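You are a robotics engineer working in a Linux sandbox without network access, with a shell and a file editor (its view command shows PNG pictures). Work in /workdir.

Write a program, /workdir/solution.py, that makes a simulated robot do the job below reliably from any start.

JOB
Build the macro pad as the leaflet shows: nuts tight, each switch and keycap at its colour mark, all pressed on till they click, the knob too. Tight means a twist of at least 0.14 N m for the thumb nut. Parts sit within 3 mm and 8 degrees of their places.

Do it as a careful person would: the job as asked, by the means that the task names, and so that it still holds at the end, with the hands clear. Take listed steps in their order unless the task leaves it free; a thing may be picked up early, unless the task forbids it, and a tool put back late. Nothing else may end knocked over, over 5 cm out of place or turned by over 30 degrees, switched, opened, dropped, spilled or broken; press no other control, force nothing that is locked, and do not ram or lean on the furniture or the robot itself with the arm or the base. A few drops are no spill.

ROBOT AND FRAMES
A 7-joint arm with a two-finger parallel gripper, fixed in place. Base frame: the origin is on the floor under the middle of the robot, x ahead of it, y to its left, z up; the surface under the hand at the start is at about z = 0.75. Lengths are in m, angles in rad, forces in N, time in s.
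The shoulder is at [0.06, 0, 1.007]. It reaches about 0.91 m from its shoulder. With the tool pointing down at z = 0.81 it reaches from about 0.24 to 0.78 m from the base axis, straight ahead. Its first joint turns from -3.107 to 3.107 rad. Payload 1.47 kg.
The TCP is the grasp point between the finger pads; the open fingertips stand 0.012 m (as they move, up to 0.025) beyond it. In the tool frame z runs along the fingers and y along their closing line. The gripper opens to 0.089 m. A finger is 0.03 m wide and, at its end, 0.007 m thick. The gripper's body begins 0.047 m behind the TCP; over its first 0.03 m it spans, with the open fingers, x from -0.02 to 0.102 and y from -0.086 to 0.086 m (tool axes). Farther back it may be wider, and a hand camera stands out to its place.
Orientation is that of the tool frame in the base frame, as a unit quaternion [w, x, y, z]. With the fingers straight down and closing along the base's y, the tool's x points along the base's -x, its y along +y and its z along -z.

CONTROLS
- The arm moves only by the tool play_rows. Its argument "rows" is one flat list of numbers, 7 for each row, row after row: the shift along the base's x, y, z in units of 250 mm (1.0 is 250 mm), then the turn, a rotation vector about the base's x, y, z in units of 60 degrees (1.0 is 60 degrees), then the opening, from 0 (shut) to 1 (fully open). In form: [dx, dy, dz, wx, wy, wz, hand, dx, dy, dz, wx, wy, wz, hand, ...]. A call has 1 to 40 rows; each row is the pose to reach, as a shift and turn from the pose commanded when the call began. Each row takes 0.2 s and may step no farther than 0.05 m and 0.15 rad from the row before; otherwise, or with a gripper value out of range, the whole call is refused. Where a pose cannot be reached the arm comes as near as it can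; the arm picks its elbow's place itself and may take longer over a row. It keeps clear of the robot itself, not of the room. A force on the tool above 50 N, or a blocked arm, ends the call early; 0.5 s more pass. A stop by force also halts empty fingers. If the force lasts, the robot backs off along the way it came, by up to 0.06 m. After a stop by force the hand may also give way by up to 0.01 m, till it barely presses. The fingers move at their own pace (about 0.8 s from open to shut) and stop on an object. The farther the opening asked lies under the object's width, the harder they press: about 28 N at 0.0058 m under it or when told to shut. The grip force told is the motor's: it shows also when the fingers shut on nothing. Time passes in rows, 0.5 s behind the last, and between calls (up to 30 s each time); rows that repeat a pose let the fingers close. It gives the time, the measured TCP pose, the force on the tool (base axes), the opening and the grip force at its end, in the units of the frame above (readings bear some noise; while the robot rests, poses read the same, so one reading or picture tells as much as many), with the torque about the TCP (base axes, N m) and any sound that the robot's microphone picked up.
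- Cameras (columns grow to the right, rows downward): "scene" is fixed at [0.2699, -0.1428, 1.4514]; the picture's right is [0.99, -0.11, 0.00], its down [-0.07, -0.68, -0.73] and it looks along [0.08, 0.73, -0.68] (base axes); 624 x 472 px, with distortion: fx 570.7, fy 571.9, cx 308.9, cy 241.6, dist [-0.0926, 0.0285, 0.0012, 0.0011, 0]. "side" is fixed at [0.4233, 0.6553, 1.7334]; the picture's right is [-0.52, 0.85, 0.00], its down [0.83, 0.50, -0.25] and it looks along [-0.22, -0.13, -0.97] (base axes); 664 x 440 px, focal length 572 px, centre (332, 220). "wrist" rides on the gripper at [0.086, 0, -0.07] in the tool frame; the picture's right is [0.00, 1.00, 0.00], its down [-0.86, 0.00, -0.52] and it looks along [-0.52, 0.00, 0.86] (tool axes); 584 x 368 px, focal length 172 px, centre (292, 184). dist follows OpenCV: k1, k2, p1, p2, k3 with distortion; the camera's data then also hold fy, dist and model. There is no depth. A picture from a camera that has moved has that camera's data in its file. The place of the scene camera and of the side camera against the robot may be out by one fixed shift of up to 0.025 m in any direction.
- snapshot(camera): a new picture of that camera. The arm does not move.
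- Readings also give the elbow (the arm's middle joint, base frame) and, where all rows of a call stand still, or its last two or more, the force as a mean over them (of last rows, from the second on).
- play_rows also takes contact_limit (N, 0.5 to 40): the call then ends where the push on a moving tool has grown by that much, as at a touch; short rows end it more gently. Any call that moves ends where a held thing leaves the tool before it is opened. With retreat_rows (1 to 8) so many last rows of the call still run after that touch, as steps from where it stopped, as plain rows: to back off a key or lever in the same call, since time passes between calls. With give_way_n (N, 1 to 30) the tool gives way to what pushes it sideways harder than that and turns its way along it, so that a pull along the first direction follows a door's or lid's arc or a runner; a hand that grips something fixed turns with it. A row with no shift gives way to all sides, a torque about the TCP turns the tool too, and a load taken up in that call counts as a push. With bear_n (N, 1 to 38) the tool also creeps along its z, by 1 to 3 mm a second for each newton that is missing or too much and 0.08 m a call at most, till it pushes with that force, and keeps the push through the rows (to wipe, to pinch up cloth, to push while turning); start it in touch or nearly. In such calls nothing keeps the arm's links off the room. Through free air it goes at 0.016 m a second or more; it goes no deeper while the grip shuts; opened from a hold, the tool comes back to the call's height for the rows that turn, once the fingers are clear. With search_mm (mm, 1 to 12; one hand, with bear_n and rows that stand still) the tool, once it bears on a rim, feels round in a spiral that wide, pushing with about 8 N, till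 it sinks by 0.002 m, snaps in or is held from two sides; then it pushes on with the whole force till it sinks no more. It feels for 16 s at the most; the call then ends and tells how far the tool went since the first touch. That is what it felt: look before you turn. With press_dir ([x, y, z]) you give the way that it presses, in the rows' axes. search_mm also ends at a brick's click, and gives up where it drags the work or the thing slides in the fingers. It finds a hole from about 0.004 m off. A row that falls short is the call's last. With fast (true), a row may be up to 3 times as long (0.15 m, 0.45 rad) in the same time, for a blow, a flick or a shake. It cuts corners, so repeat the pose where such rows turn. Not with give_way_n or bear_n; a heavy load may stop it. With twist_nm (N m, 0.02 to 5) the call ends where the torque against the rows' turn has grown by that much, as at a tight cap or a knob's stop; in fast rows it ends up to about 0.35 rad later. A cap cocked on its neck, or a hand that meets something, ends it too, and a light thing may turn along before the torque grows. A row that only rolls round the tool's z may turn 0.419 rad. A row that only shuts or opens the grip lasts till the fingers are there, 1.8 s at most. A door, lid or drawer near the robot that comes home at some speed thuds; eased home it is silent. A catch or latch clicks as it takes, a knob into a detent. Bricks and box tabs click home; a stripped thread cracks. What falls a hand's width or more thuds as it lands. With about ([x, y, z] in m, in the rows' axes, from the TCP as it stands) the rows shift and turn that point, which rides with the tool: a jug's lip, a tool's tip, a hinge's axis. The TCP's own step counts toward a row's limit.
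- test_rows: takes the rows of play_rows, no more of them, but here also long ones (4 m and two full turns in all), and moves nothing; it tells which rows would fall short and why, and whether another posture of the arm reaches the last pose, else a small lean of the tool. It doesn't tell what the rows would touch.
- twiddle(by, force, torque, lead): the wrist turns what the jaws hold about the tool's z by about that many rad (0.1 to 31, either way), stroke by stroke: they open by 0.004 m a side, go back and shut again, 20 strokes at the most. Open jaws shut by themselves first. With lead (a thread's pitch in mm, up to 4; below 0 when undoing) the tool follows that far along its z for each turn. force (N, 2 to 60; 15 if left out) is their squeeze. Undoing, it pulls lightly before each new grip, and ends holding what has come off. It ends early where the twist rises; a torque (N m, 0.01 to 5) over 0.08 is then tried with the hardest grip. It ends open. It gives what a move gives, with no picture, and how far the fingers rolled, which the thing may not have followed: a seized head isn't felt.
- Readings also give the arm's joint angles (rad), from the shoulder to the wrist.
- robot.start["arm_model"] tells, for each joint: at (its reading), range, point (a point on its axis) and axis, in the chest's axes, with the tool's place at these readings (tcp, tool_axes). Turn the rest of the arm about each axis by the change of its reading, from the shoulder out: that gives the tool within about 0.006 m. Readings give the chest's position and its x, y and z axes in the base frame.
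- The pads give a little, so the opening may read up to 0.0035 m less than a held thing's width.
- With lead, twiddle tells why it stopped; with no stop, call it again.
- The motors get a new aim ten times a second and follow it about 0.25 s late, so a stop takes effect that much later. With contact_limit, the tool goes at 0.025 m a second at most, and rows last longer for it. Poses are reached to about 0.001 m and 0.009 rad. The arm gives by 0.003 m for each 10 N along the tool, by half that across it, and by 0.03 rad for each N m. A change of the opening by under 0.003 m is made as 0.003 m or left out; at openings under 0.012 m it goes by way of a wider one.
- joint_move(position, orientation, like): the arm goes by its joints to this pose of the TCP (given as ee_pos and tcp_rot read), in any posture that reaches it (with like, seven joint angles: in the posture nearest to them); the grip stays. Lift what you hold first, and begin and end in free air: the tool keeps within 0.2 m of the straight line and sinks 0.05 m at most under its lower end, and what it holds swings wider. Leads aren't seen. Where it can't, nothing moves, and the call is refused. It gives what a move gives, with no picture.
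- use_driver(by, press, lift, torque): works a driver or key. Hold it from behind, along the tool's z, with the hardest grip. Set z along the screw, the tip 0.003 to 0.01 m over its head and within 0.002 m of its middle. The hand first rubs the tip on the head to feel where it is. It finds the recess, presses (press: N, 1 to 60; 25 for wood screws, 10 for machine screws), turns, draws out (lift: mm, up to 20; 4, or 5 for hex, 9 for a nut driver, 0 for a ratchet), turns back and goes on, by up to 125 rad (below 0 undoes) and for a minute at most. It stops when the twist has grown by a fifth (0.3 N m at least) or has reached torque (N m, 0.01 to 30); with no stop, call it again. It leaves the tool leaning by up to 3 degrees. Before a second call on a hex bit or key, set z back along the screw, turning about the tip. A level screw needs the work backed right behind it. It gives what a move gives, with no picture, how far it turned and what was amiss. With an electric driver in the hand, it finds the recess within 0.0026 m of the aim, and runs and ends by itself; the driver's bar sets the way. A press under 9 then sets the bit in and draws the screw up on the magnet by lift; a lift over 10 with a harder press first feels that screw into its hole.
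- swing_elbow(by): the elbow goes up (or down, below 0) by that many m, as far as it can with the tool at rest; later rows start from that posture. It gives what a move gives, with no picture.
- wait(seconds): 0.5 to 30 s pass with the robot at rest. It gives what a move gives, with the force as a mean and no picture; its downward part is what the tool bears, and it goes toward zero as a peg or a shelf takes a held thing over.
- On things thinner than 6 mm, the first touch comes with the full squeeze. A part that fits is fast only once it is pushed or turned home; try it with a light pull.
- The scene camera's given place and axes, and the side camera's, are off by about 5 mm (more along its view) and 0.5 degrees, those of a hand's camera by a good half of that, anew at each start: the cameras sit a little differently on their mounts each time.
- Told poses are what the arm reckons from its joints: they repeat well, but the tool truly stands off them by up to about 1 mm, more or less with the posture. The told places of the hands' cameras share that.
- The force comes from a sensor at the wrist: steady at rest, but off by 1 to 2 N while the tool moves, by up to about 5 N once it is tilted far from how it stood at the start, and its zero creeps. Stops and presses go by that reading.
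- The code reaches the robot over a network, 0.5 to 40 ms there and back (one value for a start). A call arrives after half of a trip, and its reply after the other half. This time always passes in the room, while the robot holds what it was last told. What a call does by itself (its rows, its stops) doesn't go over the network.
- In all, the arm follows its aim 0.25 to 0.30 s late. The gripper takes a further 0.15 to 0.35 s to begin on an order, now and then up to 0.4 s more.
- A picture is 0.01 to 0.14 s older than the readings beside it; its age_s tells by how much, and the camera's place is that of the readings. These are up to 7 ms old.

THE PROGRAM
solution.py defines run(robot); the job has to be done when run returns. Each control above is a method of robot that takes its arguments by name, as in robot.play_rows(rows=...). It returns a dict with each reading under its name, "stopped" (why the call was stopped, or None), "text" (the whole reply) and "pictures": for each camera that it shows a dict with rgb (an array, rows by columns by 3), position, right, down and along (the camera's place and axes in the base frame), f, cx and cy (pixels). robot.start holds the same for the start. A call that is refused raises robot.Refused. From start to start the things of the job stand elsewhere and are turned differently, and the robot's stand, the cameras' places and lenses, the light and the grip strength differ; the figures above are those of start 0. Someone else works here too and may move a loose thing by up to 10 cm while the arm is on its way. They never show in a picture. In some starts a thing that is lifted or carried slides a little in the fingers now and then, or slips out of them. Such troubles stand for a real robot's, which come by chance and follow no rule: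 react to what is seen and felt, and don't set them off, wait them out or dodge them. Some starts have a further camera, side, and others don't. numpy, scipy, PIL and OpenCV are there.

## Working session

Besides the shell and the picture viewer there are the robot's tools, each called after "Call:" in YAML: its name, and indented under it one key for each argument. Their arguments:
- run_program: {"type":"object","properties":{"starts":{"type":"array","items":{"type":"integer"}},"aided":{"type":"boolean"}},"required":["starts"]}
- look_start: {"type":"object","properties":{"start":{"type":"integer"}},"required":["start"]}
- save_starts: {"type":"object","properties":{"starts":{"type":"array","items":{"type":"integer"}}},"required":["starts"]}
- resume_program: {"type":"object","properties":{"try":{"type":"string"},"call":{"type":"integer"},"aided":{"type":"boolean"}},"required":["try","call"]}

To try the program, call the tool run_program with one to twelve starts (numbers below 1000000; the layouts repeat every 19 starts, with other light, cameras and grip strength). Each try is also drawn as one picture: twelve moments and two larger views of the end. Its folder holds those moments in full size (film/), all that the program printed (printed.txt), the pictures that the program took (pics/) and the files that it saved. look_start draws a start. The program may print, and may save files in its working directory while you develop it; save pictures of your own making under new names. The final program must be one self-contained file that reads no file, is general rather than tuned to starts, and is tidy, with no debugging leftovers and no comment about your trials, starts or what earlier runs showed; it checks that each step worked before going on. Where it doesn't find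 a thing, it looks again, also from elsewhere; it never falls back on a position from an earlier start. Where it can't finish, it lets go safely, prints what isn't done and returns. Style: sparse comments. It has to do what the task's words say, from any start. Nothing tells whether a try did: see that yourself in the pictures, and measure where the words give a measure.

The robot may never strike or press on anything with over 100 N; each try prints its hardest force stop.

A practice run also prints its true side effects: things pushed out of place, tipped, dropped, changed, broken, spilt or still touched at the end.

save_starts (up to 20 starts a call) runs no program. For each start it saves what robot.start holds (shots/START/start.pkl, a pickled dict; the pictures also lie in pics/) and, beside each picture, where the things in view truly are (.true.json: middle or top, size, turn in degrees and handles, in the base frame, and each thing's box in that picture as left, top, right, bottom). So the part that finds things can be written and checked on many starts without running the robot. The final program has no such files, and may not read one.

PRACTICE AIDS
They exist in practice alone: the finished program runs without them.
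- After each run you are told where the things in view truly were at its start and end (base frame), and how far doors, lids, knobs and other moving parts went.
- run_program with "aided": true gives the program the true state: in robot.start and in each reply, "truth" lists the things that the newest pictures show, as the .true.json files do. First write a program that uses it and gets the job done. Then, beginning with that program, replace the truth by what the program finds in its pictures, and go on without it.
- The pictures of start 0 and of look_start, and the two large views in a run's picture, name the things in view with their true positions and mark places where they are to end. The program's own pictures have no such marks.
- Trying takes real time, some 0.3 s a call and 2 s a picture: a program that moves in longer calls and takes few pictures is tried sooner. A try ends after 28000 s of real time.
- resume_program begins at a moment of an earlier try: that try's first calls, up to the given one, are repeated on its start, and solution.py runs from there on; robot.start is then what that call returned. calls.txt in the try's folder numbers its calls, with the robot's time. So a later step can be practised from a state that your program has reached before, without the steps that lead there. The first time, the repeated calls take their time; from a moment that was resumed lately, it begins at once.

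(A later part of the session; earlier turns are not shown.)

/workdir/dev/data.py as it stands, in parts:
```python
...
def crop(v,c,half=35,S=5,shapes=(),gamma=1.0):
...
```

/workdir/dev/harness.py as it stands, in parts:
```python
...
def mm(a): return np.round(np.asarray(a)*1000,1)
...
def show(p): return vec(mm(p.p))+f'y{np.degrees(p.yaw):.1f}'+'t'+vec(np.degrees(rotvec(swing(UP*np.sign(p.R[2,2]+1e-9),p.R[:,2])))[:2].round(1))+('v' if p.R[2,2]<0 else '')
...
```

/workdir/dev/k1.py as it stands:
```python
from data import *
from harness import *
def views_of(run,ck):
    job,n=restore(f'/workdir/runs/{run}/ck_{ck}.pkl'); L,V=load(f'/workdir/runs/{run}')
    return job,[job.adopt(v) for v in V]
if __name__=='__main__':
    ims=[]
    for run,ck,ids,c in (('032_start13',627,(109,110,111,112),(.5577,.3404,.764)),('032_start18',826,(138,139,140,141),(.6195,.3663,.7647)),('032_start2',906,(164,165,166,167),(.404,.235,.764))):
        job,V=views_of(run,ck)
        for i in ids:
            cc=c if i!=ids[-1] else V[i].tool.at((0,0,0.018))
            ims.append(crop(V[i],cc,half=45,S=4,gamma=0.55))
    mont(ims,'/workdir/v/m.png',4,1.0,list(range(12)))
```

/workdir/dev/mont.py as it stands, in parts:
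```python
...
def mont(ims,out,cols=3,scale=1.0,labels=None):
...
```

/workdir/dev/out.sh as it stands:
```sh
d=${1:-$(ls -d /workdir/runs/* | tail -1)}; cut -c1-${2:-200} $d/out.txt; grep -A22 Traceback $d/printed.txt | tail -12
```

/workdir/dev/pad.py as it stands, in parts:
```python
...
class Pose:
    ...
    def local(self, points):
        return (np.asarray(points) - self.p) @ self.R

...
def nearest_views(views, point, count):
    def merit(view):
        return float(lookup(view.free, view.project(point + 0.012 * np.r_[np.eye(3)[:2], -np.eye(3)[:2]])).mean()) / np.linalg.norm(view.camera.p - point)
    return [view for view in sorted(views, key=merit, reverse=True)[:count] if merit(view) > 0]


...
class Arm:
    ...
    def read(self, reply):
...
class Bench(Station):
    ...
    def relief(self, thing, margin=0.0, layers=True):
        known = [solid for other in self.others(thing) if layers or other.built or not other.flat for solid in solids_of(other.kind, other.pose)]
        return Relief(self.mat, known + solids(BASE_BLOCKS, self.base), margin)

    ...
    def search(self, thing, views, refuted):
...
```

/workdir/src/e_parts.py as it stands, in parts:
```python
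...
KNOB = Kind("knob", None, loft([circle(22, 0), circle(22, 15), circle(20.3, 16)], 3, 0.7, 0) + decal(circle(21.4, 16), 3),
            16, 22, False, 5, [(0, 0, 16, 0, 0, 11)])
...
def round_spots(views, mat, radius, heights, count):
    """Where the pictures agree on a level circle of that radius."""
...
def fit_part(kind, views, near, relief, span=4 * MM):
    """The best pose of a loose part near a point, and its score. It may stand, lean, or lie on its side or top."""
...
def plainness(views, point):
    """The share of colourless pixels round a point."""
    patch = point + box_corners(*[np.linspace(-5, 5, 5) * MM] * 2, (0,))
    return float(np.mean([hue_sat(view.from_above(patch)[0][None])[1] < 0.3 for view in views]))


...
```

```bash
cd /workdir; sed -n '/^DESK = /,$p' src/e_parts.py
```

```text
DESK = (-0.48, 0.48), (-0.18, 0.22)


def colour_spots(views, relief, colour, count):
    grid = plane_grid(relief.mat, *DESK, 2 * MM)
    grid[..., 2] = relief(grid) + 6 * MM
    share, _ = overhead(views, grid, lambda view: colour_share(view, colour))
    core, wide = cv2.GaussianBlur(share, (0, 0), 2.2), cv2.GaussianBlur(share, (0, 0), 8)
    return [grid[spot] for spot in peaks(core - 1.4 * wide, 8, count, 0.07)]


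def round_spots(views, mat, radius, heights, count):
    """Where the pictures agree on a level circle of that radius."""
    step, best, places = MM, 0, 0
    gx, gy = np.meshgrid(*[np.arange(-16, 17)] * 2)
    ring, angle = np.exp(-0.5 * (np.hypot(gx, gy) - radius / step) ** 2), 2 * np.arctan2(gy, gx)
    for height in heights:
        grid = plane_grid(mat.shifted(height * UP), *DESK, step)
        total, weights = 0, 1e-6
        for view in views:
            rgb, seen = view.from_above(grid)
            grey = cv2.GaussianBlur(np.log(rgb.mean(2) + 30), (0, 0), 0.8)
            dx, dy = (cv2.Sobel(grey, -1, *order, ksize=1, scale=0.5) for order in ((1, 0), (0, 1)))
            norm = dx * dx + dy * dy + 0.015 ** 2
            weight = cv2.erode(seen.astype(np.float32), np.ones((9, 9))) / ((grid - view.camera.p) ** 2).sum(2) ** 2
            total, weights = total + np.array([dx * dx - dy * dy, 2 * dx * dy]) / norm * weight, weights + weight
        found = sum(correlate(part / weights, (ring * wave(angle) / ring.sum()).astype(np.float32)) for part, wave in zip(total, (np.cos, np.sin)))
        places, best = np.where((found > best)[..., None], grid, places), np.maximum(found, best)
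    return [places[spot] for spot in peaks(best, 14, count, 0.08)]


def fit_part(kind, views, near, relief, span=4 * MM):
    """The best pose of a loose part near a point, and its score. It may stand, lean, or lie on its side or top."""
    spins = np.radians(np.arange(0, 90, 15)) if kind.square else [0.0]
    unpropped = 0.15 * (relief.even(near) or kind is KNOB)

    def floating(R, p):
        gap = relief.gap(np.einsum("hij,nj->hni", R, kind.hull) + p[:, None])
        leans = (0.6 < R[:, 2, 2]) & (R[:, 2, 2] < 0.9999)
        return np.minimum(0.3, 30 * np.maximum(0, -gap - 2.5 * MM)) + np.minimum(0.1, 10 * np.maximum(0, gap - 3 * MM)) + unpropped * leans

    def leaning(tilts, count, spins):
        return [turn(level(2 * np.pi * i / count) * tilt) @ turn(UP * (spin + 2 * np.pi * i / count)) for tilt in tilts for i in range(count) for spin in spins]

    families = [(leaning([0], 1, spins), 0.0, 0.0), (leaning([0.4], 6, spins[::2]), 0.25, 0.03), (leaning([1.0, 1.45], 12, [0.0]), 0.25, 0.06)]
    if kind.colour in COLOURS:
        families.append((leaning([np.pi], 1, spins), 0.1, 0.1))
    shifts = box_corners(*[(-span, 0, span)] * 2, (0,))
    results = []
    for turns, give, doubt in families:
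        R = np.repeat(turns, len(shifts), 0)
        p = np.tile(shifts, (len(turns), 1)) + near
        p[:, 2] -= relief.gap(np.einsum("hij,nj->hni", R, kind.hull) + p[:, None])
        spread = np.array([2.5 * MM, 2.5 * MM, 2 * MM, give, give, 0.2 * kind.square])
        pose = evolve(kind.shape, views, R, p, spread, kind.colour, floating, keep=12)[0]
        pose = refine(kind.shape, views, pose, FREE * (1, 1, 1, give > 0, give > 0, kind.square), reaches=(2, 1.5))
        results.append((score(kind.shape, views, pose, kind.colour) - doubt - floating(pose.R[None], pose.p[None])[0], pose))
    return max(results, key=lambda result: result[0])


def fit_mat(views, rough):
    shifts = box_corners(*[np.arange(-21, 22, 3) * MM] * 2, (0,))
    R = np.array([turn(UP * yaw) @ rough.R for yaw in np.radians(np.arange(-3, 3.1, 1))])
    pose = evolve(MAT_OUTLINE, views, np.repeat(R, len(shifts), 0), np.tile(shifts, (len(R), 1)) + rough.p, np.array([3, 3, 2, 0, 0, 10]) * MM)[0]
    return refine(MAT_OUTLINE, views, pose, FREE * (1, 1, 1, 0, 0, 1))


def find_parts(views, relief, wanted, taken):
    """One pose for each of the wanted kinds that the pictures show, as (kind, pose) pairs."""
    options = []
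    for colour in {kind.colour for kind in wanted}:
        spots = colour_spots(views, relief, colour, 5) if colour else round_spots(views, relief.mat, 10.5 * MM, (16 * MM, 11 * MM), 24)
        for spot in spots:
            near = nearest_views(views, spot, 4)
            for kind in {kind for kind in wanted if kind.colour == colour} if near else ():
                if colour or plainness(near, spot) > 0.6 and not taken(spot):
                    merit, pose = fit_part(kind, near, spot, relief)
                    options.append((merit, kind, pose))
    found, wanted = [], list(wanted)
    for merit, kind, pose in sorted(options, key=lambda option: (option[1] is KNOB, -option[0])):
        if kind in wanted and merit > 0.3 and not taken(pose.p) and all(np.linalg.norm(pose.p - other.p) > 0.013 for _, other in found):
            wanted.remove(kind)
            found.append((kind, pose))
    return found


def plainness(views, point):
    """The share of colourless pixels round a point."""
    patch = point + box_corners(*[np.linspace(-5, 5, 5) * MM] * 2, (0,))
    return float(np.mean([hue_sat(view.from_above(patch)[0][None])[1] < 0.3 for view in views]))


def on_layer(pose, points, margin=0.0):
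    return (abs(pose.local(points)[..., :2]) < (LENGTH / 2 + margin, WIDTH / 2 + margin)).all(-1)


def whiteness(view):
    _, sat, value = hue_sat(view.rgb)
    return ramp(sat, 0.3, 0.2) * ramp(value, 115, 150)


def layer_guesses(layer, views, frame):
    """Rough level poses of a layer, from its colours seen from above."""
    step, size = 3 * MM, 91
    grid = plane_grid(frame, (-0.6, 0.6), (-0.25, 0.25), step)

    def bar(length, width, yaw, centre=(0, 0)):
        return bar_kernel(size, length, width, yaw, step, centre)

    def contrast(inner, outer):
        return inner / inner.sum() - outer / outer.sum()

    if layer is PLATE:
        images = [overhead(views, grid, lambda view: colour_share(view, colour))[0] for colour in COLOURS]
    else:
        images = [overhead(views, grid, whiteness if layer is SPACER else lambda view: colour_share(view, "board"))[0]]
    guesses = []
    for yaw in np.radians(np.arange(0, 360 if layer is PLATE else 180, 3)):
        if layer is PLATE:
            marks = [bar(0.016, 0.007, yaw, (x * MM, MARKS * MM)) for x in KEYS]
            kernels = [contrast(mark, bar(0.14, 0.03, yaw, (-0.016, -0.012)) - mark) / 6 for mark in marks]
        else:
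            body = bar(LENGTH, WIDTH, yaw) - bar(0.172, 0.023, yaw) * (layer is SPACER)
            kernels = [contrast(body, bar(LENGTH + 0.02, WIDTH + 0.02, yaw) - body)]
        fit = sum(correlate(image, kernel) for image, kernel in zip(images, kernels))
        spot = np.unravel_index(fit.argmax(), fit.shape)
        guesses.append((fit[spot], Pose.flat(*grid[spot], frame.yaw + yaw)))
    kept = []
    for _, pose in sorted(guesses, key=lambda guess: -guess[0]):
        if all(np.linalg.norm(pose.p - other.p) > 0.02 or abs(wrap(pose.yaw - other.yaw)) > 0.2 for other in kept):
            kept.append(pose)
    return kept[:2]


def fit_layer(layer, views, guess, spread=1.0):
    rng = np.random.default_rng(0)
    spread = spread * np.array([4 * MM, 4 * MM, 4 * MM, 0.15, 0.03, 0.02])
    steps = rng.normal(size=(300, 6)) * spread * rng.uniform(0, 1, (300, 1))
    R, p = guess.R @ turn(steps[:, 3:]), guess.p + steps[:, :3] @ guess.R.T
    pose = evolve(layer.shape, views, R, p, spread * 0.7, axes=guess.R, keep=16)[0]
    return refine(layer.shape, views, pose, FREE)


def either_way(layer, views, pose):
    """The pose or its half turn, whichever puts the holes where they show."""
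    other = refine(layer.shape, views, pose @ Pose.flat(0, 0, 0, np.pi), FREE)
    return max((pose, other), key=lambda pose: score(layer.lopsided, views, pose))


def find_layer(layer, views, mat, height=9 * MM):
    results = []
    for guess in layer_guesses(layer, views, mat.shifted(height * UP)):
        near = nearest_views(views, guess.p, 5) or views
        pose = either_way(layer, near, fit_layer(layer, near, guess))
        results.append((score(layer.shape, near, pose), pose))
    return max(results, key=lambda result: result[0])


def find_base(views, mat, layers):
    """The block with the two studs: a bar of the layers' size that is none of them."""
    step = 2 * MM
    grid = plane_grid(mat.shifted(BASE_TOP * MM * UP), (-0.45, 0.45), (-0.2, 0.2), step)
    gx, gy = np.gradient(cv2.GaussianBlur(overhead(views, grid, lambda view: np.log(view.rgb.mean(2) + 30))[0], (0, 0), 0.7))[::-1]
    norm = gx * gx + gy * gy + 0.02 ** 2
    field = np.array([gx * gx - gy * gy, 2 * gx * gy]) / norm
    for pose in layers:
        field[:, on_layer(pose, grid, 8 * MM)] = 0
    guesses = []
    for yaw in np.radians(np.arange(-90, 90, 2)):
        ky, kx = np.gradient(cv2.GaussianBlur(bar_kernel(131, LENGTH, WIDTH, yaw, step), (0, 0), 0.8))
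        fit = correlate(field[0], kx * kx - ky * ky) + correlate(field[1], 2 * kx * ky)
        fit[(abs(mat.local(grid)[..., :2]) > np.array(MAT_SIZE[:2]) / 2 - 0.02).any(2)] = 0
        guesses += [(fit[spot], Pose.flat(*grid[spot][:2], mat.p[2], mat.yaw + yaw)) for spot in peaks(fit, 15, 2, 0)]
    results = []
    for _, guess in sorted(guesses, key=lambda guess: -guess[0])[:4]:
        near = nearest_views(views, guess.p, 6)
        pose = evolve(BASE, near, guess.R[None], guess.p[None], np.array([3, 3, 0, 0, 0, 15]) * MM, brood=16, keep=12)[0]
        pose = refine(BASE, near, pose, FLAT)
        results += [(score(BASE, near, pose) + score(STUDS, near, way), way) for way in (pose, pose @ Pose.flat(0, 0, 0, np.pi))]
    return max(results, key=lambda result: result[0])
```

```bash
cd /workdir/dev; cat > y2.py <<'E'
from k1 import *
job,V=views_of('035_start129',743)
c=np.array((.5147,.1028,.760))
print(job.mat.local(c))
ids=[]
for rng in (range(0,12),range(122,132),range(134,144),range(148,158)):
    vs=nearest_views([V[i] for i in rng],c,3); ids+=[V.index(v) for v in vs]
print(ids)
ims=[crop(V[i],c,half=40,S=4,gamma=0.6) for i in ids]
mont(ims,'/workdir/v/m.png',3,0.8,ids)
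E
python3 y2.py
```

```text
[ 0.34 -0.07  0.  ]
[9, 0, 1, 131, 122, 123, 143, 134, 157, 148, 149]
```

View /workdir/v/m.png

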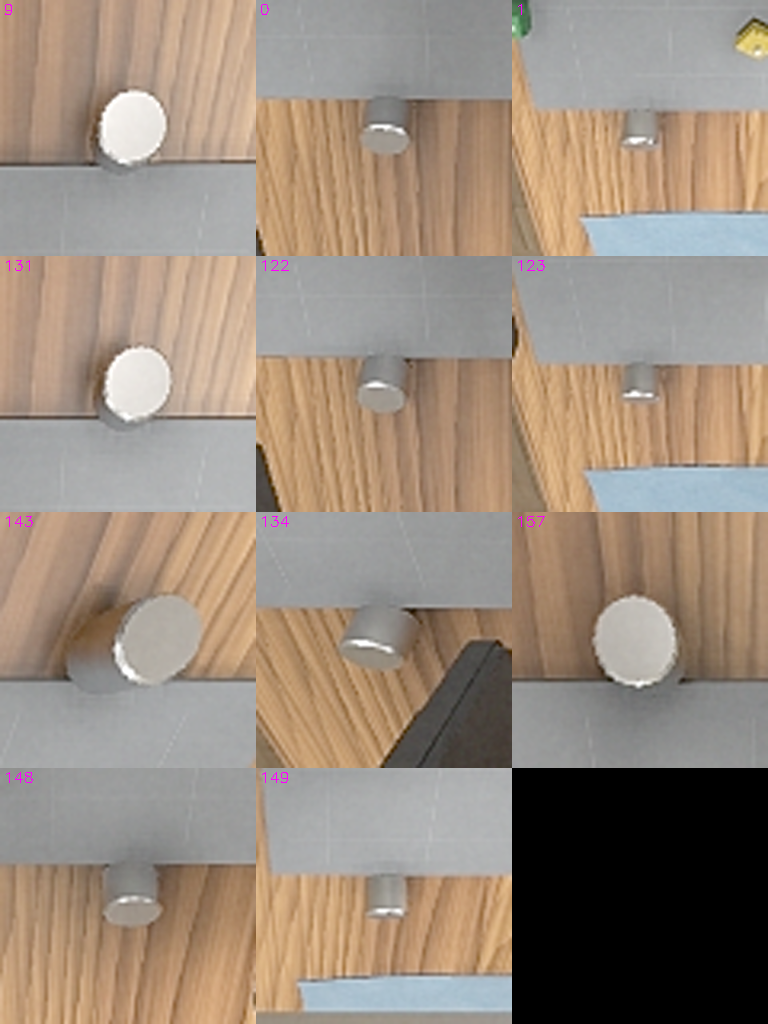

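```bash
cd /workdir/dev; cat > y3.py <<'E'
from k1 import *
job,V=views_of('035_start129',743)
c=np.array((.5147,.1028,.760)); th=job.things[-1]; relief=job.relief(th)
print(KNOB.height, KNOB.width)
for rng in (range(0,10),range(122,132),range(134,144),range(148,158)):
    views=[V[i] for i in rng]
    spots=round_spots(views, relief.mat, 10.5 * MM, (16 * MM, 11 * MM), 24)
    for i,s in enumerate(spots):
        if np.linalg.norm((s-c)[:2])<0.02:
            near=nearest_views(views,s,4); m,p=fit_part(KNOB,near,s,relief)
            print(rng,i,len(spots),mm(s-c),plainness(near,s),m,show(p))
    near=nearest_views(views,c,4); m,p=fit_part(KNOB,near,c,relief); print('   direct',m,show(p),[V.index(v) for v in near])
E
python3 y3.py; sed -n 1,78p ../src/e_parts.py
```

```text
0.016 0.022
range(0, 10) 0 24 [ 0.7  0.1 11.5] 0.57 0.36040075299704943 [515 101.9 757.2]y0.0t[0 0]
   direct 0.36092893685138444 [515 101.9 757.2]y0.0t[0 0] [9, 0, 1, 2]
range(122, 132) 0 24 [ 0.7  0.1 11.5] 0.54 0.33861872603807225 [514.9 102 758.6]y0.0t[0 0]
   direct 0.33912954487169306 [515 102 758.8]y0.0t[0 0] [131, 122, 123, 124]
range(134, 144) 5 24 [14.1 12.1  6.5] 0.02666666666666667 0.4072961478714574 [536.1 122.4 762]y-54.6t[38 -40.6]
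range(134, 144) 9 24 [ 2.1  1.5 11.5] 0.84 0.30117566475749336 [513.1 101.9 759]y0.0t[0 0]
   direct 0.3004206636003205 [513.1 101.9 759]y0.0t[0 0] [143, 134]
range(148, 158) 0 24 [ 0.  -0.6 11.5] 0.74 0.3818860559067044 [515 102.2 761.7]y0.0t[0 0]
   direct 0.3837430483600154 [515 102.2 761.7]y0.0t[0 0] [157, 148, 149, 150]


# ---------------------------------------------------------------- the parts (drawn in mm)

LENGTH, WIDTH = 232 * MM, 54 * MM
HOLES = np.array([(-101, 8, 0), (101, 8, 0)]) * MM
KEYS = [-72.5 + 22.5 * i for i in range(6)]
SHAFT, MARKS = 72, -18
# heights over the underside of the base
BASE_TOP, PLATE_TOP, STUD_TOP, SHAFT_TOP = 14, 22, 29.4, 33


class Kind:
    """A small part, with its frame at its middle. The fingertips stay `floor` over its foot;
    `blocks` (x, y, top, half length, half width, rounding) cover it as seen from above."""

    def __init__(self, name, colour, shape, height, width, square, floor, blocks):
        self.name, self.colour, self.square = name, colour, square
        self.height, self.width, self.floor = height * MM, width * MM, floor * MM
        self.shape = shape.lowered(self.height / 2)
        self.hull = self.shape.points[::3].astype(float)
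        self.blocks = np.array(blocks) * MM - (0, 0, self.height / 2, 0, 0, 0)


def keycap(colour):
    top = 10.9
    legends = {"red": [circle(6.8, top, sides=12)], "orange": [rect(6.6, 6.6, top)], "yellow": [circle(8.6, top, sides=4)],
               "green": [cross(9.6, 2.4, top)], "blue": [circle(9, top, sides=12), circle(4, top, sides=8)],
               "purple": [rect(8.6, 8.6, top), rect(4.4, 4.4, top)]}
    shape = loft([rect(17.5, 17.5, 0), rect(17.5, 17.5, 4.3), rect(13.4, 13.4, top)], 2.5, 0.3, 1)
    shape = sum((decal(ring, 2) for ring in legends[colour]), shape)
    return Kind(colour + " keycap", colour, shape, top, 18, True, 0.8, [(0, 0, top, 9, 9, 0)])


def switch(colour):
    foot = rect(13.6, 13.6, 0)
    body = [row for a, b in zip(foot, np.roll(foot, -1, 0)) for row in edge_rows(a, b, unit(unit(a + b) - 0.3 * UP), 0 * UP, 2.5 * MM, 0, 0)]
    housing = loft([rect(15.5, 15.5, 4.8), rect(15.5, 15.5, 9.7), rect(12.6, 12.6, 11.6)], 2.5, 0.3, 1)
    shape = housing + Shape(body) + decal(cross(4.1, 1.3, 15.4), 2)
    return Kind(colour + " switch", colour, shape, 15.4, 15.6, True, 5.6, [(0, 0, 11.6, 7.8, 7.8, 0), (0, 0, 15.4, 0, 0, 2.5)])


KEYCAPS, SWITCHES = {c: keycap(c) for c in COLOURS}, {c: switch(c) for c in COLOURS}
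NUT = Kind("thumb nut", "brass", loft([circle(21.5, 0), circle(21.5, 10.6)], 3, 0.7, 1) + decal(circle(6.3, 10.6, sides=12), 2),
           10.6, 21.6, False, 2, [(0, 0, 10.6, 0, 0, 11)])
# the knob's side mirrors what it stands on, so its top counts twice
KNOB = Kind("knob", None, loft([circle(22, 0), circle(22, 15), circle(20.3, 16)], 3, 0.7, 0) + decal(circle(21.4, 16), 3),
            16, 22, False, 5, [(0, 0, 16, 0, 0, 11)])


class Layer:
    """A flat part. Its frame lies at the middle of its underside, with the stud holes toward +y.
    `strips` (middle, width) are what the fingers can close on."""

    colour = None

    def __init__(self, name, thickness, rings=(), window=(), blocks=(), strips=()):
        self.name, self.thickness = name, thickness * MM
        holes = Shape([row for hole in HOLES for row in decal(circle(6.7, thickness, hole[:2] / MM, 12), 2).rows])
        self.lopsided = sum((decal(ring, 4) for ring in rings), holes)
        self.details = sum((decal(ring, 4) for ring in window), self.lopsided)
        self.shape = self.details + decal(rect(LENGTH / MM, WIDTH / MM, thickness), 5)
        self.hull = box_corners(np.linspace(-0.5, 0.5, 24) * LENGTH, np.linspace(-0.5, 0.5, 7) * WIDTH, (0,))
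        self.blocks = np.array([(0, 0, thickness, LENGTH / 2 / MM, WIDTH / 2 / MM, 0), *blocks]) * MM
        self.strips = np.array([(0, WIDTH / MM), *strips]) * MM


BOARD = Layer("circuit board", 2, [rect(11.9, 11.9, 5.1, (SHAFT, 0))], blocks=[(SHAFT, 0, 5.5, 6, 6, 0), (SHAFT, 0, 19, 0, 0, 3)])
SPACER = Layer("spacer", 4, window=[rect(171.8, 23.6, 4)], strips=[(-19.4, 15.2), (19.4, 15.2)])
PLATE = Layer("switch plate", 2, [circle(7.7, 2, (SHAFT, 0), 12)] + [rect(14.8, 14.8, 2, (x, 0)) for x in KEYS]
              + [rect(16, 7, 2, (x, MARKS)) for x in KEYS])
BASE = loft([rect(230.5, 53.2, z, (0, 0.35)) for z in (2, 13)], 5, 1)
STUDS = Shape([row for x, y, _ in HOLES / MM
               for row in loft([circle(d, z, (x, y), 12) for d, z in ((4.4, 13), (4.4, 29), (3, 30))], 1.5, 0.3).rows])
BASE_BLOCKS = np.array([(0, 0, BASE_TOP, 116, 27, 0)] + [(x, y, STUD_TOP, 0, 0, 2.5) for x, y, _ in HOLES / MM]) * MM
MAT_OUTLINE = decal(rect(MAT_SIZE[0] / MM, MAT_SIZE[1] / MM, 0), 8)
```

```bash
cd /workdir; bash dev/out.sh runs/035_start124 130 > /tmp/a.txt; awk '/^-- circuit board call 36/,/^-- switch plate/' /tmp/a.txt | grep -v "in hand" | cut -c1-130; awk '/^-- orange keycap/,/BUILT orange/' /tmp/a.txt| cut -c1-130;  awk '/^-- knob/,0' /tmp/a.txt | cut -c1-130;  bash dev/out.sh runs/035_start117 130 | awk '/^-- yellow keycap/,/BUILT yellow/' | cut -c1-130;
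```

```text
-- circuit board call 36 83s
40/18 confirm circuit board 0.80 [266.6 708.3 761.3]y37.1t[-1.1 6.2]
40/18 grasp True 0.84 0.35 54.0m 64.0m [-6.4 -0 22.2]y-0.0t[-0 -16]v
43/19 hover 0.74 [-0.6 -0.1 -0.1]y0.1t[-0 0]
45/19 gripped 53.8m 22.50 [-0.6 0.4 2.8] -0.2m
50/20 pad 0.47 0.57 [0.1 -0.3 0]y-0.1t[0 0]
58/21 try [0 0 0]mm [0.9 0.1 -9.7]y0.2t[0.2 0.2] [0.5 0.1 -0.1] False
66/24 confirm circuit board 0.57 [494 482.4 768.7]y-44.7t[0.5 -0.5]
66/24 BUILT circuit board
-- spacer call 66 103s
70/26 confirm spacer 0.88 [275.9 447 761.9]y117.9t[1.4 3.2]
70/26 grasp True 0.0m 1.00 54.0m 64.0m [-0 0 18.8]y-0.0t[0 -0]v
73/27 hover 0.90 [0.2 0.2 -0]y-0.0t[-0 -0]
74/27 touched [0.3 0.6 -2.9]mm 2.9m
76/27 gripped 53.8m 27.50 [0.4 -1 0.7] -1.7m
82/28 pad 0.74 0.81 [-0.6 0.2 0]y0.1t[0 0]
88/29 try [0 0 0]mm [0.9 0.3 0.1]y-0.1t[-0.1 0.1] [0.8 -0.7 -0.8] True
93/29 try [-0.5 -0.1 0.3]mm [-0.8 0.5 1.5]y-0.1t[0.2 -0.1] [0.5 -0.2 0.1] True
96/29 try [-0.1 -0.4 0.2]mm [0.9 -0.4 0.1]y-0.1t[-0.1 0.1] [0.6 -0.7 -0.5] True
100/30 try [-0.3 -0.4 -0.3]mm [-0.3 -0.1 1.4]y-0.1t[0.1 -0.1] [0.7 -0.1 0] True
105/30 try [-0.5 -0.8 0.9]mm [-0.6 -0.1 1.3]y0.5t[-0.3 0.1] [0.7 -0.1 0.7] True
110/30 try [-0.5 -0.8 0.9]mm [-1.3 -0.6 1.2]y0.5t[0.1 0.1] [0.3 -0.7 0.9] True
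116/31 try [-0.4 -0.7 -1]mm [-0.2 -0.5 1.1]y-0.5t[-0.3 0.1] [0.8 -0.2 0.3] True
121/31 try [0.3 1 1]mm [0.8 1 -0.1]y-0.0t[0.1 -0.1] [0.2 -0.3 0] True
124/31 try [-0.3 -0.9 1.8]mm [-0.4 -0.6 1]y0.1t[0.1 0.1] [0.8 -0.2 0.7] True
130/32 try [-0.1 1 1.9]mm [-1 1.5 1.4]y-0.0t[0.1 -0] [0.9 -0.1 0.5] True
135/32 try [0.1 0.8 2]mm [-0.3 0.5 1.3]y0.5t[-0.3 0.2] [0.7 -0.1 -0.1] True
140/32 try [-1.6 -0.3 0.3]mm [-1.4 0.4 1.2]y0.1t[0.2 0.1] [0.5 -0.6 0.7] True
143/33 set down [251.5 496.5 778.9]y-44.8t[1.2 -0.8]v
-- spacer call 149 159s
153/35 confirm spacer 0.91 [251.8 497.3 763.1]y-44.9t[-2.6 -2.5]
153/35 grasp True 0.0m 1.00 54.0m 64.0m [0 0 18.8]y180.0t[-0 -0]v
156/36 hover 0.90 [-0 0 0]y-0.0t[-0 0]
158/36 gripped 53.8m 23.70 [-1 -1.5 5.6] 1.4m
163/37 pad 0.80 0.86 [-0.6 0.3 0]y-0.1t[0 0]
169/38 try [0 0 0]mm [-0.4 -0.3 -8.9]y-0.1t[-0.1 -0.2] [0.8 -0.2 -0.4] False
177/41 confirm spacer 0.88 [494.4 481 771.8]y-44.9t[-0.5 0.5]
177/41 BUILT spacer
-- switch plate call 177 177s
-- orange keycap call 587 778s
591/93 confirm orange keycap 0.54 [422.2 235.4 757.8]y-17.5t[13.3 -12.3]
591/93 grasp False 9.10 0.22 18.5m 28.5m [3.7 6.5 22.2]y90.0t[-16.2 8]v
594/94 hover 0.49 [-0.1 -0.3 0.1]y0.2t[0 0.1]
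595/94 touched [-0.2 0 -0.3]mm 0.5m
597/94 gripped 18.3m 27.80 [0.4 -0.8 0.7] -0.4m
600/95 in hand 0.62 [-0.6 -0 -0.5]y-0.0t[-0 -0]
600/95 set down [466.4 270.3 783.9]y33.7t[-7.9 11.9]v
-- orange keycap call 606 800s
610/97 confirm orange keycap 0.78 [462.2 267.8 761]y35.2t[0 0]
610/97 grasp True 0.15 0.58 17.5m 27.5m [0 -5 20.6]y90.0t[0 0]v
613/98 hover 0.85 [0.1 -0.7 0]y-0.0t[0 0]
614/98 touched [0.5 -0 -0.8]mm 1.0m
616/98 gripped 18.3m 27.50 [0.7 -0.3 0.1] 0.0m
621/99 pad 0.78 0.51 [-0.5 0.1 0]y0.2t[0 0]
621/99 in hand 0.77 [-0.4 0 -0.4]y0.0t[0 -0]
627/99 search -1.2m [1.4 -1.6 -7.3]mm True stopped in row 10: it sank and bears again, or is held from two sides;
629/99 BUILT orange keycap
-- knob call 741 933s
745/127 confirm knob 0.69 [595.5 182.2 760.8]y0.0t[0 0]
745/127 grasp True 0.0m 0.57 22.0m 32.0m [0 0 23.6]y90.0t[0 0]v
748/128 hover 0.49 [-0.7 -1.6 0]y0.0t[0 0]
749/128 touched [0.2 0.1 -0.3]mm 0.7m
751/128 gripped 21.8m 27.70 [0.7 -0.7 0.2] 0.2m
756/129 pad 0.81 0.39 [0.1 -0.1 0]y0.0t[0 0]
756/129 in hand 0.50 [-1.1 0 -1.1]y-0.0t[-0 20.1]
758/130 in hand 0.36 [0.3 0.1 0.2]y-0.0t[-0 0]
758/130 set down [501 391.9 786.7]y41.6t[-9.5 10.7]v
-- knob call 764 958s
768/132 confirm knob 0.74 [500.6 392.1 763.7]y0.0t[0 0]
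768/132 grasp True 0.0m 0.62 21.9m 31.9m [0 0 22.3]y60.0t[0 0]v
771/133 hover 0.60 [-0.1 -0.9 0]y0.0t[0 0]
773/133 gripped 21.5m 28.00 [0.6 -0.9 0] -0.2m
778/134 pad 0.84 0.41 [-0.2 -0.1 0]y-0.0t[0 0]
778/134 in hand 0.55 [-0.4 0 -0.6]y0.0t[0 -0]
782/134 search -3.4m [-0.6 -2.2 -13.9]mm True stopped in row 10: it sank and bears again, or is held from two sides;
785/134 BUILT knob
ALL DONE
end 786 987s
-- yellow keycap call 535 723s
539/86 confirm yellow keycap 0.79 [161.5 292 758.7]y-45.1t[23.8 -24.2]
539/86 grasp False 8.63 0.56 17.5m 27.5m [0.1 6 19.9]y89.9t[-16.8 0.2]v
539/86 twisted [0.4 -0.7 1 2.8 0.8 0.9 0.5]
542/86 untwisted [1.3 -0.7 0 2.7 0 1.1 1]
545/87 hover 0.82 [-0.4 0 -0]y0.1t[0 0.1]
546/87 touched [-0.6 0.2 0.1]mm 0.9m
548/87 gripped 18.1m 27.60 [-0.1 -0.4 0] 0.4m
551/88 in hand 0.79 [0.3 0.1 0.3]y0.0t[0 0]
551/88 set down [190.8 331.6 783.4]y68.5t[-13.3 5.3]v
-- yellow keycap call 557 744s
561/90 confirm yellow keycap 0.84 [189.8 326.7 760.6]y67.4t[0 0]
561/90 grasp True 0.15 0.58 17.5m 27.5m [-0 -5 20.6]y90.0t[0 0]v
564/91 hover 0.85 [-0.3 -0.4 0]y0.1t[0 0]
565/91 touched [0.1 -0.1 -0.4]mm 1.0m
567/91 gripped 18.1m 28.10 [-0.2 -0.5 -0.2] 0.1m
572/92 pad 0.82 0.64 [-0.3 -0 0]y0.2t[0 0]
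572/92 in hand 0.85 [0.1 -0 0.1]y-0.0t[-0 -0]
577/92 search -0.5m [0.9 -0.9 -6.6]mm True stopped in row 7: it sank and bears again, or is held from two sides; 
579/92 BUILT yellow keycap
```

```bash
cd /workdir; cat > dev/st.py <<'E'
import glob,re,sys
rows=[]
for d in sorted(glob.glob('/workdir/runs/03[1-9]_*')+glob.glob('/workdir/runs/0[4-9]*_*')):
    try: L=open(d+'/out.txt').read().splitlines()
    except: continue
    cur=None
    for l in L+['-- x']:
        if l.startswith('--'):
            if cur and cur['t']: rows.append(cur)
            cur=dict(d=d[-12:],n=l[3:9],t=[],g='')
        elif cur is not None:
            m=re.search(r' grasp True.*\]y(-?[\d.]+)t\[(\S+) (\S+)\]',l)
            if m: cur['g']=('fwd' if abs(float(m.group(1)))>90 else 'REV')+' p%d'%abs(float(m.group(3)))
            m=re.search(r' try .*?mm \[(\S+) (\S+) (\S+)\]y(-?[\d.]+)t',l)
            if m: cur['t'].append(tuple(map(float,m.groups())))
for r in sorted(rows,key=lambda r:r['g']):
    t=r['t']; print(r['d'],r['n'],r['g'],len(t),t[-1], ' first',t[0] if len(t)>1 else '')
E
python3 dev/st.py
```

```text
s/032_start1 spacer REV p0 1 (-0.0, 0.3, -9.3, 0.1)  first 
s/032_start1 spacer REV p0 1 (-0.1, 0.5, -8.4, 0.2)  first 
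s/032_start1 spacer REV p0 1 (0.1, 0.3, -8.6, -0.1)  first 
s/032_start1 spacer REV p0 1 (-0.2, 0.1, -8.6, -0.1)  first 
s/032_start1 spacer REV p0 2 (-0.2, 0.0, -9.2, 0.3)  first (-0.2, 0.3, -0.3, -0.3)
/032_start12 spacer REV p0 1 (0.7, -0.2, -8.6, -0.1)  first 
/032_start12 spacer REV p0 1 (0.4, 0.0, -7.3, 0.0)  first 
/032_start12 spacer REV p0 1 (0.5, 0.2, -8.3, 0.0)  first 
/032_start12 spacer REV p0 12 (0.7, 1.0, 1.2, 0.0)  first (0.3, 0.0, 1.6, 0.0)
/032_start12 spacer REV p0 5 (1.7, -0.4, -7.8, -0.0)  first (0.1, 0.4, 1.3, -0.1)
/032_start12 spacer REV p0 12 (-1.3, -0.1, 1.4, -0.1)  first (-0.2, 0.2, 1.2, -0.2)
/032_start12 spacer REV p0 1 (0.5, -0.5, -7.8, -0.3)  first 
/032_start12 spacer REV p0 12 (-0.4, 2.9, 1.4, -0.1)  first (1.2, 0.7, 1.2, 0.1)
/032_start12 spacer REV p0 1 (0.2, -0.2, -8.0, -0.1)  first 
/032_start12 spacer REV p0 12 (-0.7, 0.8, 1.3, 0.4)  first (-0.9, 0.1, 1.2, -0.1)
033_start103 spacer REV p0 6 (0.2, 0.6, -7.7, -0.1)  first (0.7, -0.0, 1.1, 0.2)
033_start107 spacer REV p0 3 (0.8, 0.8, -8.5, 0.0)  first (0.6, -0.4, -3.8, -0.2)
034_start115 switch REV p0 9 (0.6, 0.6, -7.9, -0.1)  first (-0.2, 0.4, -2.9, 0.4)
034_start119 spacer REV p0 1 (0.6, 0.6, -8.5, -0.3)  first 
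034_start120 circui REV p0 1 (0.8, -0.0, -5.6, -0.0)  first 
034_start120 spacer REV p0 1 (0.5, 0.3, -8.8, -0.1)  first 
035_start124 spacer REV p0 12 (-1.4, 0.4, 1.2, 0.1)  first (0.9, 0.3, 0.1, -0.1)
035_start129 circui REV p0 12 (1.6, -0.9, 2.1, 0.0)  first (-0.3, 0.3, 2.9, 0.1)
035_start129 switch REV p0 4 (0.7, 0.6, -8.3, 0.0)  first (0.5, -0.1, -5.7, 0.0)
035_start130 switch REV p0 6 (0.7, -0.3, -7.5, -0.1)  first (-0.6, 0.5, -2.3, 0.1)
s/032_start1 circui REV p16 4 (-1.2, -0.3, -10.7, -0.1)  first (1.8, -5.7, 7.0, 0.4)
s/032_start1 spacer REV p16 12 (-0.4, 1.6, 0.3, -0.3)  first (-0.4, 1.5, 0.7, 0.2)
s/032_start1 spacer REV p16 12 (-0.4, -1.2, 0.4, 0.3)  first (-0.0, 0.5, 0.4, 0.1)
s/032_start1 spacer REV p16 12 (1.4, -1.3, 0.3, 0.1)  first (0.6, 0.3, 0.7, 0.1)
s/032_start1 spacer REV p16 12 (-2.3, -0.0, 0.5, 0.2)  first (-0.4, 0.1, 0.6, -0.3)
s/032_start1 spacer REV p16 12 (-0.6, 1.1, 0.6, -0.2)  first (-0.1, 0.1, 0.5, -0.2)
s/032_start1 spacer REV p16 12 (-0.3, 2.0, 0.4, 0.4)  first (-0.0, 0.3, 0.4, -0.2)
/032_start12 spacer REV p16 12 (-0.8, -0.6, 1.2, -0.2)  first (0.4, 0.0, 1.0, 0.1)
/032_start12 spacer REV p16 12 (1.4, 0.5, 0.9, 0.1)  first (-0.3, 0.7, 1.2, 0.1)
/032_start18 circui REV p16 12 (3.1, -15.3, 0.3, 0.3)  first (3.4, -15.8, 0.8, 0.3)
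034_start115 circui REV p16 4 (0.7, 0.4, -10.7, 0.0)  first (-0.3, 0.8, 0.4, -0.0)
034_start118 spacer REV p16 1 (0.3, 0.2, -8.4, -0.1)  first 
035_start124 circui REV p16 1 (0.9, 0.1, -9.7, 0.2)  first 
/032_start13 circui REV p32 1 (0.5, 0.4, -10.4, 0.2)  first 
033_start108 circui REV p32 2 (-0.1, 0.0, -8.0, -0.1)  first (0.3, 0.3, -1.0, 0.4)
035_start130 circui REV p32 1 (0.4, 0.3, -10.8, -0.2)  first 
034_start114 spacer REV p8 3 (0.7, -0.1, -8.5, 0.1)  first (0.6, 0.7, 0.3, -0.0)
s/032_start1 spacer fwd p0 1 (-0.3, 0.3, -9.5, 0.1)  first 
/032_start12 circui fwd p0 1 (-0.0, 0.2, -10.4, -0.1)  first 
/032_start13 spacer fwd p0 1 (-0.2, 0.2, -8.9, -0.1)  first 
/032_start13 switch fwd p0 1 (0.1, 0.1, -8.6, -0.1)  first 
/032_start18 spacer fwd p0 1 (-0.1, -0.1, -8.1, 0.0)  first 
/032_start18 switch fwd p0 1 (-0.1, -0.0, -8.0, 0.0)  first 
s/032_start2 circui fwd p0 1 (-0.6, 0.4, -10.8, 0.2)  first 
s/032_start2 spacer fwd p0 1 (-0.3, 0.3, -8.2, 0.0)  first 
s/032_start2 switch fwd p0 1 (0.2, -0.0, -7.9, -0.1)  first 
s/032_start9 spacer fwd p0 10 (-0.6, -0.5, -8.0, 0.2)  first (-0.9, -0.4, -0.6, 0.1)
s/032_start9 switch fwd p0 2 (0.2, 0.0, -7.9, 0.2)  first (-1.0, 0.4, -4.4, -0.0)
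033_start103 switch fwd p0 4 (-0.9, -0.1, -7.8, -0.0)  first (0.1, 0.5, -1.5, 0.1)
033_start104 spacer fwd p0 1 (-0.5, -0.0, -8.1, 0.0)  first 
033_start104 switch fwd p0 1 (-0.7, 0.2, -8.2, -0.1)  first 
033_start106 spacer fwd p0 1 (-0.6, 0.0, -5.1, 0.2)  first 
033_start106 switch fwd p0 1 (-0.3, 0.2, -8.6, 0.1)  first 
033_start107 circui fwd p0 1 (-0.2, 0.1, -11.6, -0.3)  first 
033_start107 switch fwd p0 1 (0.1, 0.0, -8.4, -0.0)  first 
033_start108 spacer fwd p0 1 (-0.4, -0.9, -9.5, -0.2)  first 
033_start108 switch fwd p0 1 (-0.3, 0.2, -8.6, -0.2)  first 
034_start114 switch fwd p0 1 (-0.1, 0.6, -8.3, -0.0)  first 
034_start115 spacer fwd p0 1 (-0.5, -0.3, -8.9, 0.1)  first 
034_start117 circui fwd p0 1 (-0.2, 0.4, -11.7, 0.0)  first 
034_start117 spacer fwd p0 2 (-0.6, 0.6, -9.5, -0.1)  first (0.3, -0.7, 0.3, 0.5)
034_start117 switch fwd p0 1 (0.0, 0.2, -8.8, -0.4)  first 
034_start118 switch fwd p0 1 (-0.1, -0.0, -8.1, -0.0)  first 
034_start119 switch fwd p0 3 (0.4, -0.5, -6.8, 0.2)  first (0.1, 0.2, -4.8, 0.2)
034_start120 switch fwd p0 1 (0.1, -0.7, -9.4, 0.2)  first 
035_start117 circui fwd p0 2 (-0.6, -0.4, -11.5, 0.1)  first (-0.0, 0.4, -1.1, 0.1)
035_start117 spacer fwd p0 3 (-0.3, -0.1, -9.3, -0.2)  first (0.1, 0.4, -0.1, -0.2)
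035_start117 switch fwd p0 2 (0.5, 0.2, -8.5, -0.0)  first (-0.5, 0.3, -4.3, -0.0)
035_start121 spacer fwd p0 1 (-0.4, -0.2, -8.2, 0.1)  first 
035_start121 switch fwd p0 1 (0.2, -0.2, -9.0, -0.0)  first 
035_start124 spacer fwd p0 1 (-0.4, -0.3, -8.9, -0.1)  first 
035_start124 switch fwd p0 3 (-0.5, 0.3, -8.6, -0.1)  first (-0.1, -1.0, -3.9, 0.1)
035_start128 spacer fwd p0 1 (0.3, 0.4, -9.4, 0.1)  first 
035_start128 switch fwd p0 1 (0.1, 0.4, -8.0, -0.2)  first 
035_start129 circui fwd p0 1 (-0.0, -0.4, -10.4, -0.1)  first 
035_start129 spacer fwd p0 1 (-0.4, -0.2, -9.7, 0.2)  first 
035_start130 spacer fwd p0 2 (-0.2, 0.7, -8.4, 0.0)  first (-0.4, -0.3, -0.3, 0.0)
/032_start18 circui fwd p16 1 (-0.2, 0.2, -10.3, 0.1)  first 
033_start106 circui fwd p16 1 (-0.0, -0.3, -10.4, -0.0)  first 
034_start118 circui fwd p16 1 (0.4, 0.4, -11.5, -0.0)  first 
034_start119 circui fwd p16 1 (0.6, 0.4, -11.5, -0.2)  first 
035_start128 circui fwd p16 1 (-0.2, -0.3, -11.0, 0.1)  first 
034_start114 circui fwd p24 1 (-0.3, 0.2, -11.2, -0.2)  first 
035_start121 circui fwd p24 1 (0.4, 0.2, -10.4, 0.1)  first 
s/032_start9 circui fwd p32 1 (0.3, -0.3, -10.3, 0.2)  first 
033_start103 circui fwd p32 2 (-0.7, 0.7, -11.0, -0.1)  first (-0.6, -0.6, -1.6, 0.2)
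033_start104 circui fwd p32 1 (0.2, 0.1, -11.5, 0.3)  first 
```

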